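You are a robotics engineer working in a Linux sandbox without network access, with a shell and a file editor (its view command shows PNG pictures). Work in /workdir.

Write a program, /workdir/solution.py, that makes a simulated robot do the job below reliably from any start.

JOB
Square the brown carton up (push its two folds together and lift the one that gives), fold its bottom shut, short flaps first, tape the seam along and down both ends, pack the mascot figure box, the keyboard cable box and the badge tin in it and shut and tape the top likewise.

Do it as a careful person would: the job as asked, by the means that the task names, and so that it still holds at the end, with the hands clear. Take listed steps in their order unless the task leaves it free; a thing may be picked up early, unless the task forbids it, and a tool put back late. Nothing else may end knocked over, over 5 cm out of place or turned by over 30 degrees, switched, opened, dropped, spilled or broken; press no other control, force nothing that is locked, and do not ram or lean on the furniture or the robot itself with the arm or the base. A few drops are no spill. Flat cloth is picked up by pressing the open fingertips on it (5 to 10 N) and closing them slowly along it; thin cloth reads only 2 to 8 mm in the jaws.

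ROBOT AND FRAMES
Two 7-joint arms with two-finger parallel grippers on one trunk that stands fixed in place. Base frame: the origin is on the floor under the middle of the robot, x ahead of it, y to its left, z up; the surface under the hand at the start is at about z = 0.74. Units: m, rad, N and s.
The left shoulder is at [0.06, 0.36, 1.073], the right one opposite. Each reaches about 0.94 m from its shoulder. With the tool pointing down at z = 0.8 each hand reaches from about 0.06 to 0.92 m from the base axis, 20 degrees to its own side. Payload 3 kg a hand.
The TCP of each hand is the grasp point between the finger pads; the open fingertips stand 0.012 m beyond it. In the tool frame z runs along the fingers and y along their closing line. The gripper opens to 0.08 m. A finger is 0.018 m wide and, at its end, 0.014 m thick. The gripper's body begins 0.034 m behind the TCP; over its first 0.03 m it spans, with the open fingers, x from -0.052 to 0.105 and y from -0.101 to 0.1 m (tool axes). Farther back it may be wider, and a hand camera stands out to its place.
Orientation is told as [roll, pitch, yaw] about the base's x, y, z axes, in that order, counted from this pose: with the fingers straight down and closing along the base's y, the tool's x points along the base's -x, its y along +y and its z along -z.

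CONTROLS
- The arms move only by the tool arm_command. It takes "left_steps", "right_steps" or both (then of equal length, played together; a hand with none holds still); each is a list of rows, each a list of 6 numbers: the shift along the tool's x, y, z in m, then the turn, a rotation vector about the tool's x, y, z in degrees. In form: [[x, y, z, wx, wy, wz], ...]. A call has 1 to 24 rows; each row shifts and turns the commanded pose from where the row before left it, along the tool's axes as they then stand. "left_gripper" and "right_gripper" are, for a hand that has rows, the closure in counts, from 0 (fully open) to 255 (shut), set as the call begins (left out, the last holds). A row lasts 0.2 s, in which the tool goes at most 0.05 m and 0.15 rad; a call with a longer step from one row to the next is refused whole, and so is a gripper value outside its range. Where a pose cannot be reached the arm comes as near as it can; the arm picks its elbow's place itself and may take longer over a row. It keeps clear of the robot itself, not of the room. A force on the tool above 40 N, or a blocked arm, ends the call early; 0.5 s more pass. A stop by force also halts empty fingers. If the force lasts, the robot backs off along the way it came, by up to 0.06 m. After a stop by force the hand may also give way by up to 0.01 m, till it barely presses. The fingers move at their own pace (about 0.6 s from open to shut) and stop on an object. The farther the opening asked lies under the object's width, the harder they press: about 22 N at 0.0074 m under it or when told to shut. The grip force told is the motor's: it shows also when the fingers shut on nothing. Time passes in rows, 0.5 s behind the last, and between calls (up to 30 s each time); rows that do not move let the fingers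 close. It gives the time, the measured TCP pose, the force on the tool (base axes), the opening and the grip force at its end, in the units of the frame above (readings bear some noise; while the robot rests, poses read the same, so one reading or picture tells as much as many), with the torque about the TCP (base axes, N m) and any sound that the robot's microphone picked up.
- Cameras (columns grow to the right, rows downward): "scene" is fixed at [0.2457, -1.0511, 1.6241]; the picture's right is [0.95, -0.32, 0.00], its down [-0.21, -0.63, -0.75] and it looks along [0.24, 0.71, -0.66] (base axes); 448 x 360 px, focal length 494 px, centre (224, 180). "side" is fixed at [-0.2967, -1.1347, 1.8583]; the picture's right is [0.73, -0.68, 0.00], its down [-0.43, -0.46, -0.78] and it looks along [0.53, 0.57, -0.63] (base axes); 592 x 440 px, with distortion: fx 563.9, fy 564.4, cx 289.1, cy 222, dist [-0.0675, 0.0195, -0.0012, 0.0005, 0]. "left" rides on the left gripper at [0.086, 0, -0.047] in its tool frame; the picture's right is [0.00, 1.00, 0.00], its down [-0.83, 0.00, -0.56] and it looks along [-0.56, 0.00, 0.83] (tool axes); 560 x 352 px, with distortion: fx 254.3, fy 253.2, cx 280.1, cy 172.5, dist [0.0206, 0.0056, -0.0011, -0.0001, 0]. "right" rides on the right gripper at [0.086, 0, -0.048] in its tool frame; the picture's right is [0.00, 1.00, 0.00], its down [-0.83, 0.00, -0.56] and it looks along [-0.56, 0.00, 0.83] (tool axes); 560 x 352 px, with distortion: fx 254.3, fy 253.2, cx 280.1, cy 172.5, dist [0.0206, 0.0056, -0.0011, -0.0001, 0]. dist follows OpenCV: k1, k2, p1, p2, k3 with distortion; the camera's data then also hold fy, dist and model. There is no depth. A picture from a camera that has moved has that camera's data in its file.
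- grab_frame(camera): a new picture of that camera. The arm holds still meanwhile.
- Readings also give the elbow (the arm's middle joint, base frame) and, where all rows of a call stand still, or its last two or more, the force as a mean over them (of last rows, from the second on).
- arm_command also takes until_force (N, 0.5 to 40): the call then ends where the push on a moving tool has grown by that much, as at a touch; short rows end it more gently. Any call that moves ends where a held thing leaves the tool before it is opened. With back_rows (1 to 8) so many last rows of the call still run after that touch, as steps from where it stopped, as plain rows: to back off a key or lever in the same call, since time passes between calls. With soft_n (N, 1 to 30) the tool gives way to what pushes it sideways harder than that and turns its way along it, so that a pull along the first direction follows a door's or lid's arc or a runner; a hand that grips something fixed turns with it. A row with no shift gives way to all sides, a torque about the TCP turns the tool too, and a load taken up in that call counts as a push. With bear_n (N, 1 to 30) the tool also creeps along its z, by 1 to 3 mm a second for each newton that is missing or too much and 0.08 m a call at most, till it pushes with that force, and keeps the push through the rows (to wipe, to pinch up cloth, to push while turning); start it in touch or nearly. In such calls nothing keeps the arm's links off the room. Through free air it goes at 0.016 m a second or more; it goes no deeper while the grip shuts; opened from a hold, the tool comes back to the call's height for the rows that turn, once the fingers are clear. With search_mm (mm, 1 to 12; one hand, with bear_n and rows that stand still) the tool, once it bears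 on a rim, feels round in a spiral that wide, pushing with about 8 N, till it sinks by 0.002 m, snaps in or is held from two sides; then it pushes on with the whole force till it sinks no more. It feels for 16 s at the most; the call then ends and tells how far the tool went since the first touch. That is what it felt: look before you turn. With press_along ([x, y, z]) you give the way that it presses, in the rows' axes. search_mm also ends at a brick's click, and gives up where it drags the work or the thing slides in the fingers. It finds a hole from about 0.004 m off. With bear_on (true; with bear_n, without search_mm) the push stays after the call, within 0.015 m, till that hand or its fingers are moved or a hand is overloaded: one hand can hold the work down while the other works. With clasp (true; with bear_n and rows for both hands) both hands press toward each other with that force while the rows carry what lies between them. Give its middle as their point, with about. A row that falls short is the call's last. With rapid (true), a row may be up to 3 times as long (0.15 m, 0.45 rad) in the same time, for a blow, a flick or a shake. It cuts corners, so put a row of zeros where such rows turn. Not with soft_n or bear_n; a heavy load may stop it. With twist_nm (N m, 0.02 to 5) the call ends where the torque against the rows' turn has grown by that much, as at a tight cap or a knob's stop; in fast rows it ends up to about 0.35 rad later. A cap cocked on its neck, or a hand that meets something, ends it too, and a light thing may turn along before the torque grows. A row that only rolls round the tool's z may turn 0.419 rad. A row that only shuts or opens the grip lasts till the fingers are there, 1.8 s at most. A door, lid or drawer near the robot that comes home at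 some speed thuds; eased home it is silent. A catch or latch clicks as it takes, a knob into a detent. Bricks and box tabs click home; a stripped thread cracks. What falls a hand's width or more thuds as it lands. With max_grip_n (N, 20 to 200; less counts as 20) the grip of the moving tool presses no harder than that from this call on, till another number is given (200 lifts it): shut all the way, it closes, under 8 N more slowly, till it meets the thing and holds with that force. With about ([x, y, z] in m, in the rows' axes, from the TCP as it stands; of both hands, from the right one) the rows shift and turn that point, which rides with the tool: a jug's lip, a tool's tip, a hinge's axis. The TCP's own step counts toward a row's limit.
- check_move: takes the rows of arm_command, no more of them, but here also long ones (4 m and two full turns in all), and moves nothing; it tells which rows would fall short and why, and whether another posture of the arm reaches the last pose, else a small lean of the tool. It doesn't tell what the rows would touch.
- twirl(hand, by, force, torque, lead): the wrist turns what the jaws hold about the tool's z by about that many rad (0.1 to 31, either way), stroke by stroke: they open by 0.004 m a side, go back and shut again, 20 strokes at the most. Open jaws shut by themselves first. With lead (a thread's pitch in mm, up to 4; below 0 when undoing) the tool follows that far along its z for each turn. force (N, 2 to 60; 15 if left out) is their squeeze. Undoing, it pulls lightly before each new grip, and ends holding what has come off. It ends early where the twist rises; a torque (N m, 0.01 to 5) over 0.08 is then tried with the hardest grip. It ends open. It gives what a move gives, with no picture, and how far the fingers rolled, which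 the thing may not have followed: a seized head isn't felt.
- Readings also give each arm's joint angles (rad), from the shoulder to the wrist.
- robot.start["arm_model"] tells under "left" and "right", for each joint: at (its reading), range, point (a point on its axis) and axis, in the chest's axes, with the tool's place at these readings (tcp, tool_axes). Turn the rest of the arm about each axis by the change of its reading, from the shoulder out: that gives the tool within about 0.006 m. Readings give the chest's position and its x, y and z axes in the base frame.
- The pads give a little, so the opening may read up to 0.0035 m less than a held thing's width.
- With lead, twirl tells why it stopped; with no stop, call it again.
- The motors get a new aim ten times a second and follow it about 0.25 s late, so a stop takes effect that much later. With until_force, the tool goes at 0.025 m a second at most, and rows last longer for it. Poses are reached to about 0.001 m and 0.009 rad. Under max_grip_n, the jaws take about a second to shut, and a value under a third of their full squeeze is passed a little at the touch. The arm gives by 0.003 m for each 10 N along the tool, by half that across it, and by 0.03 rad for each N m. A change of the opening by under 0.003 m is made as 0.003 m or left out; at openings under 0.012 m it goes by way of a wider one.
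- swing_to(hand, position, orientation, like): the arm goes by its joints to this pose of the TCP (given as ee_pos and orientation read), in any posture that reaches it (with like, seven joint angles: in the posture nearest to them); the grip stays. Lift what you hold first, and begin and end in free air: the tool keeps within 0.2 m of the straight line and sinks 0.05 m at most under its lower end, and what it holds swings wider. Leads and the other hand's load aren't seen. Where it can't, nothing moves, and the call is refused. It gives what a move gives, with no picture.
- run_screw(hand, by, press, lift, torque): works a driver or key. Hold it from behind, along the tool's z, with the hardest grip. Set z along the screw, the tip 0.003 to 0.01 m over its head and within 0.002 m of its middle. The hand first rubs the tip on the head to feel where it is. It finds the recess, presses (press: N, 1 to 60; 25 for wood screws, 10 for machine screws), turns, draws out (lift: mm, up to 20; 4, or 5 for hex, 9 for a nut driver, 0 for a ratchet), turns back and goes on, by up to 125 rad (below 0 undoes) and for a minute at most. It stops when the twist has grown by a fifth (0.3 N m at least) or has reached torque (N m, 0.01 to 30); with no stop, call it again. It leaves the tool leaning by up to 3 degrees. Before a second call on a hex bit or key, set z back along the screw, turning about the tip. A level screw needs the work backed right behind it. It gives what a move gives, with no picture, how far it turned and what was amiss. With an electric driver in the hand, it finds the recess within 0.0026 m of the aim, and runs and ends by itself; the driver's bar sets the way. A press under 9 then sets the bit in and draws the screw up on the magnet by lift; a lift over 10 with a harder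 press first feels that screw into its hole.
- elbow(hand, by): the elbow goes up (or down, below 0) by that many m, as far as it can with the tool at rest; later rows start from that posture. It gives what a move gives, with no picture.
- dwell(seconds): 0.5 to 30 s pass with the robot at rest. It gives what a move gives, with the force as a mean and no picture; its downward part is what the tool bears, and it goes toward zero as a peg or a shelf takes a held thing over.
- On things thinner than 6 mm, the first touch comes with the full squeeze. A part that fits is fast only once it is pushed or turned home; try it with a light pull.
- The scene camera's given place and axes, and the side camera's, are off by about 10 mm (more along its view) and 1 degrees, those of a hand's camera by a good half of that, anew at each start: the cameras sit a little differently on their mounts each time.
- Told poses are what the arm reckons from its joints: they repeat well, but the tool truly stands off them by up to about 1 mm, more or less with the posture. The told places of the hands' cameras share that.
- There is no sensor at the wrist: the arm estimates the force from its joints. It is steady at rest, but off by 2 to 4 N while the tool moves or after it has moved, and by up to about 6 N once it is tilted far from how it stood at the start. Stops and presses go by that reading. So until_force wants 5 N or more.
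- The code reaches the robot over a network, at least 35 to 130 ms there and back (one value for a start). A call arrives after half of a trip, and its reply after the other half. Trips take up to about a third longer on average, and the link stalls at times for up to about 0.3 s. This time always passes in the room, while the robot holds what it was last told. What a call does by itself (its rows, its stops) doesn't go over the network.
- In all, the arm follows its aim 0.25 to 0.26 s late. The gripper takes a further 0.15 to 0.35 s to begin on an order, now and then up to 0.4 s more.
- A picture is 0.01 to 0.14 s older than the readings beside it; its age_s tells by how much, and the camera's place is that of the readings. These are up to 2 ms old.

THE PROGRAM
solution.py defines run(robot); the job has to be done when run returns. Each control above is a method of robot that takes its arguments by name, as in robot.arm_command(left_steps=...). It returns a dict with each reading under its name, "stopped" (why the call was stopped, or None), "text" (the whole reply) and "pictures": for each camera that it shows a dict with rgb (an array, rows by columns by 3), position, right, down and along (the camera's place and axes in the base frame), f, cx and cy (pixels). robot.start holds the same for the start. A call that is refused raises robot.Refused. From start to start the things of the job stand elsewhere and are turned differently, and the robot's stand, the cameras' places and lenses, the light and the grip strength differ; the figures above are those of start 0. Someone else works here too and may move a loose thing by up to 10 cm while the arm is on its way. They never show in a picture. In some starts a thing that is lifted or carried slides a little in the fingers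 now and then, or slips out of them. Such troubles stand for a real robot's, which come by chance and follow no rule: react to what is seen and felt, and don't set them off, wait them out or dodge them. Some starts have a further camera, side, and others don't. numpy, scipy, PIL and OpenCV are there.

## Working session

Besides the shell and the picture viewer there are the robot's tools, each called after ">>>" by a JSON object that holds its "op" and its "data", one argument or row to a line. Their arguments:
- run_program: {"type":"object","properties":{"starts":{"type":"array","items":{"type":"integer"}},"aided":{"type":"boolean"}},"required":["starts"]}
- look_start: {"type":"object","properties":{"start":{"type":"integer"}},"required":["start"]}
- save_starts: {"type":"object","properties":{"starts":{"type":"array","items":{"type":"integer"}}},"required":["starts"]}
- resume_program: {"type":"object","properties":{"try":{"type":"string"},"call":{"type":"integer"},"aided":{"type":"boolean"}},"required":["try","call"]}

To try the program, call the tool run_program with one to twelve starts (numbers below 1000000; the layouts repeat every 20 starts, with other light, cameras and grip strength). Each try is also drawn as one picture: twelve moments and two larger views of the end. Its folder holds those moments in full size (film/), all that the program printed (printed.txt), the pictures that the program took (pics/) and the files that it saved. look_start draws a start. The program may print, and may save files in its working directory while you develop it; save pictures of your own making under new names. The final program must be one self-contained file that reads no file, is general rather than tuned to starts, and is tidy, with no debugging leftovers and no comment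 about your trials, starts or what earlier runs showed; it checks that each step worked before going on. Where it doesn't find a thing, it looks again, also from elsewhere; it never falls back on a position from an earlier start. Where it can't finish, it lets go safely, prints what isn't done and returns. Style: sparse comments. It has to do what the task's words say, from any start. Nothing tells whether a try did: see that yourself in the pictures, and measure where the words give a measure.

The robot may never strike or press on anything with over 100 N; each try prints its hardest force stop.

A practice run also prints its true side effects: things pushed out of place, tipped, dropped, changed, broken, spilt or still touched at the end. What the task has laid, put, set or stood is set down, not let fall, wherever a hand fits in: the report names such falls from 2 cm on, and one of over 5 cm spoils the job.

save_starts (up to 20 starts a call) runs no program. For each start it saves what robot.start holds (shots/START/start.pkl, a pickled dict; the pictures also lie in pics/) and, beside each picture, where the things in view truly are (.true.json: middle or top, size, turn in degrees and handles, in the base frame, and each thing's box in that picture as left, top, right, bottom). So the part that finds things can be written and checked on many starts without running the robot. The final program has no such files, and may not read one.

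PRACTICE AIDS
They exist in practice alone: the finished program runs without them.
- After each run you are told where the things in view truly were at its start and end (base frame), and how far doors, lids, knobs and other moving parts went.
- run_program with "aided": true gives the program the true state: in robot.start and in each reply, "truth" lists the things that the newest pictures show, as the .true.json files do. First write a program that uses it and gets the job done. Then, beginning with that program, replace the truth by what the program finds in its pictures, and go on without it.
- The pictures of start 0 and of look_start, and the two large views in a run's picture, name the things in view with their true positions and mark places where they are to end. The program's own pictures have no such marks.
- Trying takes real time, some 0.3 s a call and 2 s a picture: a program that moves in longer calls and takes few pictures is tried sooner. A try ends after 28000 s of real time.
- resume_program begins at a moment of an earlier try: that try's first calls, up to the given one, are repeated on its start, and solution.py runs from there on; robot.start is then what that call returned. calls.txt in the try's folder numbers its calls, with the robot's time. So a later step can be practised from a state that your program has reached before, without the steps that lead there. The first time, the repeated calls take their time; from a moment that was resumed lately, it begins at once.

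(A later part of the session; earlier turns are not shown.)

```bash
cd /workdir && cat src/steps.py
```

```text
# ---------------------------------------------------------------- the job

CLEAR = TABLE + 0.34
SURVEY = (((0.36, 0.22, 1.20), (0.60, 0.20), 0), ((0.45, 0.12, 1.16), (0.52, 0.30), 50),
          ((0.50, 0.24, 1.20), (0.50, 0.20), 0), ((0.48, 0.40, 1.16), (0.56, 0.20), -50),
          ((0.60, 0.42, 1.18), (0.52, 0.16), -100))
ABOVE_GUN = vec(0.46, -0.5, 1.08), down(90)
ELBOW_OUT = (1.1, -0.9, -1.1, 2.4, -0.7, 1.3, -1.2)
# where the end walls are clasped: distance from the taped face, offset from the middle
TIPPING, RISING = (0.034, 0.042), (0.088, 0.033)
# lean when picking up, depth of the grip, sideways tilt and offset when setting down
PACKING = {'mascot figure box': (24, 0.011, -14, -0.012), 'keyboard cable box': (30, 0.008, 20, 0.017),
           'badge tin': (-18, 0.002, -4, -0.002)}


def spots(x, y, yaws, step=0.012):
    return np.array([(*p, yaw) for p in lattice(*zip(x, y), step) for yaw in yaws])


def choose(candidates, gaps, enough, near, weight=0.03):
    """The spot with the most room, up to enough; of like ones the nearest."""
    best = np.argmax(np.minimum(gaps, enough) - weight * vec(*[Place(*c).gap(near) for c in candidates]))
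    return Place(*candidates[best]), gaps[best]


class Job:
    def __init__(self, robot):
        self.arms = Arms(robot)
        self.eyes = Eyes(self.arms)
        self.items = {}
        self.flat = self.box = self.gun = self.tray = self.foot = self.edge = None
        self.home = self.home_room = None

    # ------------------------------------------------------------ looking and planning

    def survey(self):
        arms = self.arms
        arms.rise(CLEAR)
        views = []
        for (x, y, z), (tx, ty), yaw in SURVEY:
            arms.move(grip=dict.fromkeys(HANDS, OPEN), **{
                h: viewing(vec(x, s * (y + 0.08) - 0.12, z), vec(tx, s * (ty - 0.04) - 0.12, TABLE), s * yaw)
                for h, s in SIDE.items()})
            views += self.eyes.shoot(*HANDS)
        self.eyes.calibrate(views)
        self.flat, self.gun, self.items, self.tray, self.foot, self.edge = self.eyes.everything(views)

    def solids(self):
        return (gun_solids(self.gun) + [solid(self.tray, TRAY), leaflet_solid(self.foot)]
                + [item_solid(name, *item) for name, item in self.items.items()])

    def patch(self, yaws, x=(0.12, 0.29), step=0.012):
        """Spots between the tape gun and the things to pack."""
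        return spots(self.edge + vec(*x), self.gun.y + vec(0.19, 0.39), yaws, step)

    def look_at_flat(self):
        self.arms.rise(TABLE + 0.16)
        for _ in range(2):
            spot = Place(self.flat.x, self.flat.y, np.clip(self.flat.yaw, -115, -65))
            self.arms.move(**{h: viewing(spot.at(-0.24 * s, 0, 0.27), spot.at(-0.07 * s), spot.yaw + 90 - 90 * s)
                              for h, s in SIDE.items()})
            before, self.flat = self.flat, self.eyes.flat(self.eyes.shoot(*HANDS), self.flat)
            if self.flat.gap(before) < 0.04:
                break

    def look_at_box(self, state):
        self.arms.rise(CLEAR)
        for _ in range(2):
            spot = Place(self.box.x, self.box.y, 90)
            self.arms.move(grip=dict.fromkeys(HANDS, OPEN), **{
                h: viewing(spot.at(0.17 * s, 0.17, 0.43), spot.at(0.05 * s, 0, 0.12), -15 * s) for h, s in SIDE.items()})
            self.arms.untwist()
            before, self.box = self.box, self.eyes.box(self.eyes.shoot(*HANDS), self.box, state)
            if self.box.gap(before) < 0.06:
                break

    def elbow_room(self, candidates):
        """The room there is to fold, pack and tape the carton at these spots."""
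        rim = RIM['top']
        turning = [Place(0, 0, yaw) for yaw in (0, 17, 34)]
        shape = underside(*spread(outline(END, FACE), np.vstack([p.spot for p in turning])), hand_points(
            *[at_ends(p, rim, 0.01) for p in turning],
            on_short_flaps(ORIGIN, rim, -0.03, 0.045), on_short_flaps(ORIGIN, rim, 0.022, -0.018),
            *[pinching_long_flap(ORIGIN, rim, h, a, b) for h in HANDS for a, b in ((0, 0), (0, 0.05), (35, 0), (66, 0))]))
        fixed = gun_solids(self.gun) + [solid(self.tray, TRAY), leaflet_solid(self.foot)]
        reaching = hand_points(compose(gun_on_nose(self.gun), on_handle(0)), *map(self.best_grasp, self.items)) * vec(1, 1, 0) + TABLE * Z
        x, yaw = candidates[:, 0], candidates[:, 2]
        return np.min([room(shape, candidates, fixed),
                       [distance(reaching, [solid(Place(*c), (2 * END, 2 * FACE, 0.3), -0.1)]).min() for c in candidates],
                       0.015 + leeway([{'left': on_lid(turning[-1], RIM['bottom'], 1, 0)}], candidates),
                       x - 0.44, x - self.edge - 0.1, 0.045 - 0.005 * np.abs(yaw - 91)], 0)

    def plan_home(self):
        candidates = spots((0.45, 0.58), self.gun.y + vec(0.19, 0.39), (88, 91, 94))
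        self.home, self.home_room = choose(candidates, self.elbow_room(candidates), 0.035, Place(0.51, -0.16, 91))
        note('home', self.home, self.home_room)

    # ------------------------------------------------------------ squaring up

    def make_room(self):
        """Slides the flat carton until the fingers fit beside both folds."""
        body = outline(0.18, 0.126)
        shape = underside(hand_points(squeeze(ORIGIN, *SQUEEZE[0][:4], -0.005)), body)
        moments = [squeeze(ORIGIN, *key) for key in SQUEEZE]
        for tries in range(8):
            self.look_at_flat()
            flat, solids = self.flat, self.solids()
            candidates = in_reach(moments, self.patch(range(-110, -69, 5), step=0.006))
            goal, best = choose(candidates, room(shape, candidates, solids), 0.012, flat, 0.05)
            gap = room(shape, flat.spot, solids)[0]
            note('flat', flat, gap, goal, best)
            if (abs(flat.yaw + 90) < 26 and flat.x > self.edge + 0.105 and gap > min(0.004, best - 0.001 * (2 + tries))
                    and (len(in_reach(moments, flat.spot)) or flat.gap(goal) < 0.02)):
                return
            turn = wrap(goal.yaw - flat.yaw)
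            stops = self.patch(flat.yaw + np.clip(turn * np.linspace(0.4 * (abs(turn) > 45), 1, 5), -45, 45))
            stops = np.vstack([goal.spot[:int(abs(turn) <= 45)], stops])
            ends = [flat.spot, goal.spot] if abs(turn) < 90 else [flat.spot]
            gaps = np.min([room(body, end + k * (stops - end), solids) for end in ends for k in (0.33, 0.67, 1)], 0)
            self.slide(choose(stops, gaps, min(0.002, room(body, flat.spot, solids)[0]), goal, 0.02)[0])
        raise Trouble('there is no room to squeeze the carton')

    def slide(self, goal):
        turn = wrap(goal.yaw - self.flat.yaw)
        start = Place(self.flat.x, self.flat.y, -90 - min(turn, 0))
        end = Place(goal.x, goal.y, start.yaw + turn)
        note('slide', goal)
        self.arms.play([on_flat(start, 0.1), on_flat(start, 0.012)], grip=dict.fromkeys(HANDS, counts(0.04)))
        self.arms.play([on_flat(start, -0.003)], 0.005)
        self.arms.play([on_flat(start.toward(end, k), -0.003) for k in np.linspace(0, 1, 3 + int(abs(turn) / 4))], 0.012)
        self.arms.play([on_flat(end, 0.008)], 0.006)
        self.flat = goal

    def squeezing(self):
        return (self.arms.force('right') - self.arms.force('left')) @ self.flat.u / 2

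    def square_up(self):
        arms = self.arms
        self.make_room()
        flat = self.flat
        moments = [upend(ORIGIN, 0.126, 90, s) for s in (0, 0.027, 0.054)]
        candidates = in_reach(moments, self.patch(range(-105, -69, 5), (0.11, 0.29)))
        shape = underside(outline(0.1, 0.14), hand_points(*moments))
        stand, gap = choose(candidates, room(shape, candidates, self.solids()), 0.02, flat)
        note('stand', stand, gap)
        keys = np.array(SQUEEZE, float)
        beside = squeeze(flat, *keys[0, :4], -0.005)
        arms.play([{h: shifted(p, z * Z) for h, p in beside.items()} for z in (0.08, 0.025)],
                  grip=dict.fromkeys(HANDS, counts(0.049)))
        arms.play([beside], 0.008)
        note('beside', *[arms.lag(h) * 1000 for h in HANDS])
        arms.play([squeeze(flat, *keys[0])], 0.004)
        keys[:2, 4] += np.clip(0.0005 * (26 - self.squeezing()), 0, 0.008)
        arms.play([squeeze(flat, *keys[0])], 0.002)
        note('pressed', *[arms.lag(h) * 1000 for h in HANDS])
        arms.play([squeeze(flat, *key) for key in ramp(keys[:2], (2, 9, 9, 9, 1)) + ramp(keys[1:3], (3.5, 4, 4, 4, 1))[1:]])
        note('lifted', *[arms.lag(h) * 1000 for h in HANDS])
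        turned = flat.moved(0.03, 0, min(-92 - flat.yaw, 0)).moved(-0.03)
        arms.play([squeeze(flat.toward(turned, np.clip((key[1] - 25) / 25 + (key[0] > 128), 0, 1)), *key)
                   for key in ramp(keys[2:], (4.5, 4, 4, 4, 1))[1:]])
        note('diamond', *[arms.lag(h) * 1000 for h in HANDS])
        start = turned.moved(*(sum(p for p, _ in squeeze(ORIGIN, *SQUEEZE[-1]).values())[:2] / 2))
        arms.play([upend(start, z, 0) for z in (0.16, 0.175, 0.195)]
                  + [upend(start.toward(stand, k), 0.21, 90 * k) for k in np.linspace(0, 1, 16)]
                  + [upend(stand, z, 90) for z in (0.18, 0.15, 0.135, 0.13, 0.126)])
        note('stood', *[arms.lag(h) * 1000 for h in HANDS])
        arms.play([upend(stand, 0.126, 90, s) for s in (0.002, 0.005, 0.012, 0.02, 0.03, 0.04, 0.048, 0.056)])
        arms.play([upend(stand, z, 90, s) for z, s in ((0.14, 0.064), (0.18, 0.08), (0.34, 0.09))])
        self.box = stand.moved(turn=141)

    def carry(self, end, lift=0.008):
        """Takes the standing carton by its near flap to where it is worked on."""
        arms, rim, box = self.arms, RIM[end], self.box
        arms.move(right=shifted(arms.aim['right'], -0.1 * Y), left=over_near_flap(box, rim, 0.06), grip={'left': counts(0.05)})
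        arms.move(0.02, left=over_near_flap(box, rim))
        arms.grip(left=SHUT)
        note('pinch', arms.width('left'))
        arms.move(0.02, left=[over_near_flap(box.toward(self.home, k), rim, lift) for k in np.linspace(0, 1, 6)])
        arms.move(0.004, left=over_near_flap(self.home, rim))
        arms.grip(left=counts(0.04))
        arms.move(left=over_near_flap(self.home, rim, 0.06))
        self.box = self.home

    def turn(self, end, yaw):
        """Turns the carton on the spot between the open fingers of both hands."""
        arms, rim, start = self.arms, RIM[end], self.box
        goal = Place(start.x, start.y, yaw)
        arms.play([at_ends(start, rim, 0.05, 0.14), at_ends(start, rim, 0.025, 0.05)], grip=dict.fromkeys(HANDS, OPEN))
        arms.play([at_ends(start, rim, 0.012)], 0.015)
        arms.play([at_ends(start.toward(goal, k), rim, -0.002) for k in np.linspace(0, 1, 13)], 0.006)
        note('turned', *[arms.lag(h) * 1000 for h in HANDS])
        arms.play([at_ends(goal, rim, 0.012)], 0.005)
        arms.play([at_ends(goal, rim, 0.025, 0.05), at_ends(goal, rim, 0.05, 0.14)])
        self.box = goal

    def bring_home(self, end, state):
        for _ in range(3):
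            self.look_at_box(state)
            note('box', self.box)
            if self.elbow_room(self.box.spot)[0] > min(0.015, self.home_room - 0.006):
                return
            self.carry(end, 0.008 if end == 'bottom' or self.items else 0)
        raise Trouble('the carton cannot be moved into reach')

    # ------------------------------------------------------------ folding

    def fold_short_flaps(self, end):
        arms, rim, box = self.arms, RIM[end], self.box
        arms.play([on_short_flaps(box, rim, -0.035, 0.13), on_short_flaps(box, rim, -0.03, 0.045)])
        arms.play([on_short_flaps(box, rim, 0.022, 0.045), on_short_flaps(box, rim, 0.022, 0.002)], 0.008)
        arms.play([on_short_flaps(box, rim, 0.022, -0.016)], 0.005)
        note('shorts', *[arms.lag(h) * 1000 for h in HANDS])
        arms.play([on_short_flaps(box, rim, 0.022, 0.06)], 0.015)
        arms.play([on_short_flaps(box, rim, 0, 0.12)])

    def fold_long_flaps(self, end):
        arms, rim, box = self.arms, RIM[end], self.box

        def pinch(hand, angle, back=0):
            return pinching_long_flap(box, rim, hand, angle, back)

        def approach(hand):
            p, R = pinch(hand, 0, 0.05)
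            return [(p + 0.16 * Z, lean(SIDE[hand] * box.u, 25, -1)), (p + 0.06 * Z, R), (p, R)]

        arms.move(left=approach('left'), right=[across_short_flaps(box, rim, z) for z in (0.2, 0.13, 0.05)],
                  grip={'left': counts(0.04), 'right': OPEN})
        arms.move(0.012, left=pinch('left', 0), right=across_short_flaps(box, rim, -0.004))
        arms.grip(left=SHUT)
        note('far pinched', arms.width('left'), arms.lag('right') * 1000)
        arms.move(left=[pinch('left', a) for a in range(3, 37, 3)])
        note('far 36')
        arms.move(right=across_short_flaps(box, rim, 0.14))
        arms.move(right=approach('right'), grip={'right': counts(0.04)})
        arms.move(0.012, left=[pinch('left', a) for a in range(42, 67, 6)],
                  right=[pinch('right', 0, b) for b in np.linspace(0.04, 0, 5)])
        arms.grip(right=SHUT)
        note('near pinched', arms.width('right'))
        arms.move(right=[pinch('right', a) for a in (*range(3, 30, 3), *range(30, 67, 6))])
        note('both 66')
        arms.play([{h: pinch(h, a) for h in HANDS} for a in range(60, 35, -6)])
        arms.grip(**dict.fromkeys(HANDS, counts(0.035)))
        arms.play([{h: pinch(h, 36, 0.05) for h in HANDS}], 0.02)
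        arms.play([{h: shifted(pinch(h, 36, 0.05), 0.1 * Z) for h in HANDS},
                   {h: (box.at(0.2 * s, 0, rim + 0.2), down(0)) for h, s in SIDE.items()}])

    def crease(self, end):
        """Presses both long flaps flat, so that they spring back only half way."""
        arms, rim, box = self.arms, RIM[end], self.box
        arms.play([on_long_flaps(box, rim, 10, z) for z in (0.1, 0)], grip=dict.fromkeys(HANDS, SHUT))
        arms.play([on_long_flaps(box, rim, a) for a in range(15, 96, 5)])
        note('creased', *[arms.lag(h) * 1000 for h in HANDS])
        arms.play([on_long_flaps(box, rim, a) for a in range(85, 24, -15)] + [on_long_flaps(box, rim, 25, 0.08)])

    def hold_seam(self, end):
        arms, rim, box = self.arms, RIM[end], self.box
        arms.move(left=[on_lid(box, rim, 0, z) for z in (0.13, 0.065)], grip={'left': OPEN})
        for height, opening in ((0.028, 0.08), (0.014, 0.06), (-0.008, 0.045)):
            arms.move(0.006, left=on_lid(box, rim, 0, height), grip={'left': counts(opening)})
        note('held', arms.lag('left') * 1000)

    # ------------------------------------------------------------ taping

    def with_gun(self, *poses):
        return [compose(pose, self.hold) for pose in poses]

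    def take_gun(self):
        arms, self.hold = self.arms, on_handle(0)
        arms.move(right=ABOVE_GUN, grip={'right': counts(0.06)})
        arms.swing('right', ABOVE_GUN, ELBOW_OUT)
        for _ in range(4):
            arms.move(right=self.with_gun(gun_on_nose(self.gun.moved(0.03), 0, 0.2)), grip={'right': counts(0.06)})
            self.gun = self.eyes.gun(self.eyes.shoot('right'), self.gun)
            arms.move(right=self.with_gun(gun_on_nose(self.gun, 0, 0.04)))
            if arms.move(0.008, right=self.with_gun(gun_on_nose(self.gun)), until_force=12, must=False):
                arms.grip(right=SHUT, max_grip_n=20)
                note('gun', arms.width('right'))
                if 0.016 < arms.width('right') < 0.028:
                    return
                arms.grip(right=counts(0.06))
        raise Trouble('the tape gun cannot be picked up')

    def raising(self):
        """Hand poses from the lying gun to the gun standing on its nose; on the way it swivels in the jaws."""
        near = self.gun.moved(-np.clip(self.gun.x - 0.48, 0, 0.12))
        return ([compose(gun_on_nose(self.gun), on_handle(0))]
                + [compose(gun_on_nose(near, a), on_handle(min(1.3 * a, GUN_LEAN))) for a in range(0, 76, 5)]
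                + [compose(gun_on_nose(near, 82, 0.03), on_handle(GUN_LEAN))])

    def carrying(self):
        """Hand poses that bring the hanging gun from there to the right end of the carton."""
        start, end = self.raising()[-1][0], compose(gun_hanging(self.box.at(-0.2, 0, 0.24), self.box.yaw, -10), self.hold)[0]
        turn = self.box.yaw - self.gun.yaw - 270
        return [(start + (end - start) * vec(k * k, k * k, k), gun_hanging(start, self.gun.yaw - 90 + k * turn, -10 * k)[1] @ self.hold[1])
                for k in np.linspace(0.05, 1, 12)]

    def return_gun(self):
        arms = self.arms
        arms.move(0.03, right=self.carrying()[::-1], max_grip_n=20)
        arms.move(0.02, right=self.raising()[::-1])
        note('laid', arms.lag('right') * 1000)
        arms.grip(right=counts(0.06), max_grip_n=200)
        arms.move(right=[shifted(arms.aim['right'], 0.2 * Z), ABOVE_GUN])
        arms.swing('right', (ABOVE_GUN[0], down(0)))

    def fetch_gun(self, end):
        arms = self.arms
        arms.move(left=viewing(self.box.at(0.2, -0.1, 0.42), self.box.at(0.05, 0, 0.12), -30), right=ABOVE_GUN)
        self.box = self.eyes.box(self.eyes.shoot('left'), self.box, (end, 'ajar'))
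        note('box', self.box)
        self.take_gun()
        arms.move(0.02, right=self.raising()[1:])
        self.hold = on_handle(GUN_LEAN)
        arms.grip(right=SHUT, max_grip_n=200)
        self.gun_state('stood')
        arms.move(0.03, right=self.carrying())
        self.gun_state('hung')

    def gun_state(self, tag):
        pic(self.arms, 'side', 'scene'); t = TRUTH['red tape gun']; p, R = self.arms.pose('right')
        note(tag, (self.hold[1] @ R.T @ (vec(*t['centre']) - p) + self.hold[0]) * 1000, self.arms.width('right') * 1000, self.arms.heard)
        self.arms.heard = ''

    def lay_tape(self, end):
        """Up the right end wall, along the seam, down the left end wall, and cuts the tape there."""
        arms, rim, box = self.arms, RIM[end], self.box

        def roll(step, *keys):
            arms.move(step, right=self.with_gun(*[gun_hanging(box.at(s, 0, rim + 0.006 + h), box.yaw, tilt) for s, h, tilt in
                                                  ramp(keys, (0.05, 0.05, 5))[1:]]))
            self.gun_state(str(keys[-1]))

        wall = END + 0.002
        roll(0.03, (-0.2, 0.06, -10), (-0.17, 0.02, -30), (-0.145, -0.055, -48))
        roll(0.005, (-0.145, -0.055, -48), (-wall, -0.055, -48))
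        roll(0.008, (-wall, -0.055, -48), (-wall, -0.03, -44))
        roll(0.008, (-wall, -0.03, -44), (-wall, -0.004, -40), (-wall + 0.002, 0.003, -34), (-0.1, 0.006, -26), (-0.07, 0.007, -12))
        arms.move(0.008, left=[on_lid(box, rim, k, -0.009) for k in np.linspace(0, 1, 12) ** 1.5])
        note('aside', arms.lag('left') * 1000)
        roll(0.012, (-0.07, 0.007, -12), (0.04, 0.006, 20), (0.095, 0.004, 45))
        roll(0.006, (0.095, 0.004, 45), (0.106, 0.002, 54), (wall, -0.004, 56), (wall, -0.015, 56))
        roll(0.008, (wall, -0.015, 56), (wall, -0.078, 56))
        roll(0.008, (wall, -0.078, 56), (wall + 0.003, -0.078, 35))
        roll(0.008, (wall + 0.003, -0.078, 35), (0.15, -0.07, 36))
        arms.move(left=[on_lid(box, rim, 1, 0.1), (box.at(0.05, -0.25, 0.36), down(-60))])
        roll(0.03, (0.15, -0.07, 36), (0.15, 0.04, 20), (0.05, 0.06, 0))

    # ------------------------------------------------------------ turning over

    def quarter_turn(self, start, goal, corners, rolls):
        """Turns the carton about the line between its clasped end walls; corners are (v, z) from that line."""
        arms = self.arms

        def height(turn):
            return max(-v * sin(turn) - z * cos(turn) for v, z in corners)

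        def hands(k, lift, left_gap=-0.005, right_gap=None):
            return clasp(start.toward(goal, k), height(90 * k) + lift, rolls[0] + k * (rolls[1] - rolls[0]),
                         left_gap, left_gap if right_gap is None else right_gap)

        arms.play([hands(0, 0.1, 0.03), hands(0, 0.04, 0.018)], grip={'left': counts(0.05), 'right': SHUT})
        arms.play([hands(0, 0, 0.012)], 0.015)
        arms.play([hands(0, 0, 0.004, 0.012), hands(0, 0, -0.004, 0.012), hands(0, 0, -0.009, -0.001)], 0.004)
        start = start.moved(-0.004)
        note('clasp', *[arms.lag(h) * 1000 for h in HANDS])
        arms.play([hands(0, 0.006), hands(0, 0.014)] + [hands(k, 0.014 + 0.02 * sin(180 * k)) for k in np.linspace(0.05, 1, 20)], 0.03)
        note('turned', *[arms.lag(h) * 1000 for h in HANDS])
        arms.play([hands(1, 0), hands(1, 0, 0.004)], 0.004)
        arms.play([hands(1, 0.003, 0.012), hands(1, 0.05, 0.018), hands(1, 0.12, 0.03)])

    def free_spot(self, body, moments, x, near):
        candidates = in_reach(moments, self.patch(range(77, 98, 5), x))
        shape = underside(body, hand_points(*moments))
        spot, gap = choose(candidates, room(shape, candidates, self.solids()), 0.018, near, 0.06)
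        note('flip', spot, gap)
        return spot

    def turn_over(self):
        arms, tall = self.arms, RIM['bottom'] + 0.007
        self.turn('bottom', 90)
        upright = self.free_spot(outline(END, FACE), [clasp(ORIGIN.moved(0, -RISING[1]), RISING[0], 0, 0.012, 0.012)],
                                 (0.11, 0.33), self.home)
        face = self.free_spot(outline(END, tall / 2) + tall / 2 * Y,
                              [clasp(ORIGIN.moved(0, TIPPING[0]), FACE + TIPPING[1], 45, 0.012, 0.012),
                               clasp(ORIGIN.moved(0, RISING[0]), FACE + RISING[1], -90, 0.012, 0.012)],
                              (0.17, 0.38), upright.moved(0, -0.06))
        arms.play([{h: (self.box.at(0.2 * s, 0, 0.36), lean(s * self.box.u, 25, -1)) for h, s in SIDE.items()}])
        self.quarter_turn(self.box.moved(0, TIPPING[1]), face.moved(0, TIPPING[0]),
                          [(v - TIPPING[1], TIPPING[0] - z) for v in (-FACE, FACE) for z in (0, tall)], (-45, 45))
        self.quarter_turn(face.moved(0, RISING[0]), upright.moved(0, -RISING[1]),
                          [(v - RISING[0], z - RISING[1]) for v in (0, tall) for z in (-FACE, FACE)], (-90, 0))
        self.box = upright
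        arms.play([{h: (upright.at(0.2 * s, 0, 0.3), down(0)) for h, s in SIDE.items()}])

    # ------------------------------------------------------------ packing

    def best_grasp(self, name, box=None):
        item = self.items[name]
        yaws = range(0, 226, 15) if 'tin' in name else wrap(item[0].yaw + vec(-90, 90)) + 90
        grasps = [on_item(item, *PACKING[name][:2], yaw) for yaw in yaws]
        near = [item_solid(n, *other) for n, other in self.items.items() if n != name and 'tin' not in name]
        near += [solid(box, (2 * END, 2 * FACE, 0.18))] if box else [solid(Place(0.55, self.gun.y + 0.2, 0), (0.3, 0.3, 0.18))]
        return max(grasps, key=lambda g: min(distance(hand_points(g), near).min(), 0.04) + min(leeway([{'left': g}])[0], 0.08)
                   - 0.01 * abs(wrap(bearing(g[1][:, 0]) - 140)) / 90 - (g[1][1, 0] < -0.7))

    def pick(self, name):
        arms = self.arms
        for _ in range(4):
            p, R = self.best_grasp(name, self.box)
            place, yaw = self.items[name][0], bearing(R[:, 0])
            arms.rise(TABLE + 0.28, 'left')
            arms.move(left=[(arms.aim['left'][0], down(-60)),
                            viewing(place.at(z=0.3) + 0.1 * heading(yaw), place.at(), yaw + 180)], grip={'left': counts(0.072)})
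            self.items[name] = self.eyes.item(name, self.eyes.shoot('left'), self.items[name])
            if self.items[name][0].gap(place) > 0.03:
                continue
            p, R = self.best_grasp(name, self.box)
            arms.move(left=[(p + 0.2 * Z, R), (p + 0.035 * Z, R)])
            if arms.move(0.008, left=(p, R), until_force=12, must=False):
                arms.grip(left=SHUT)
                arms.move(left=(p + 0.27 * Z, R))
                note('picked', name, arms.width('left'))
                if abs(arms.width('left') - ITEMS[name][1]) < 0.006:
                    return
            arms.grip(left=counts(0.072))
        raise Trouble(f'the {name} cannot be picked up')

    def pack(self, name):
        arms, key = self.arms, PACKING[name][2:]
        self.pick(name)
        del self.items[name]
        box = self.box = self.eyes.box(self.eyes.shoot('right'), self.box, ('top', 'open'))
        arms.move(left=[(arms.aim['left'][0], down(-60)), in_box(box, *key, 0.29), in_box(box, *key, 0.23)])
        arms.move(0.005, left=in_box(box, *key, 0.07), until_force=7, must=False)
        note('placed', name, (arms.pose('left')[0] - box.at()) * 1000)
        arms.grip(left=counts(0.068))
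        arms.move(0.025, left=in_box(box, *key, 0.25))
        arms.move(left=viewing(box.at(0, 0.02, 0.36), box.at(), 0))
        self.eyes.shoot('left'); t = TRUTH[name]
        note('lies', (np.array([box.u, box.v, Z]) @ (vec(*t['centre']) - box.at())) * 1000, t['yaw'], t['tilt'])
```

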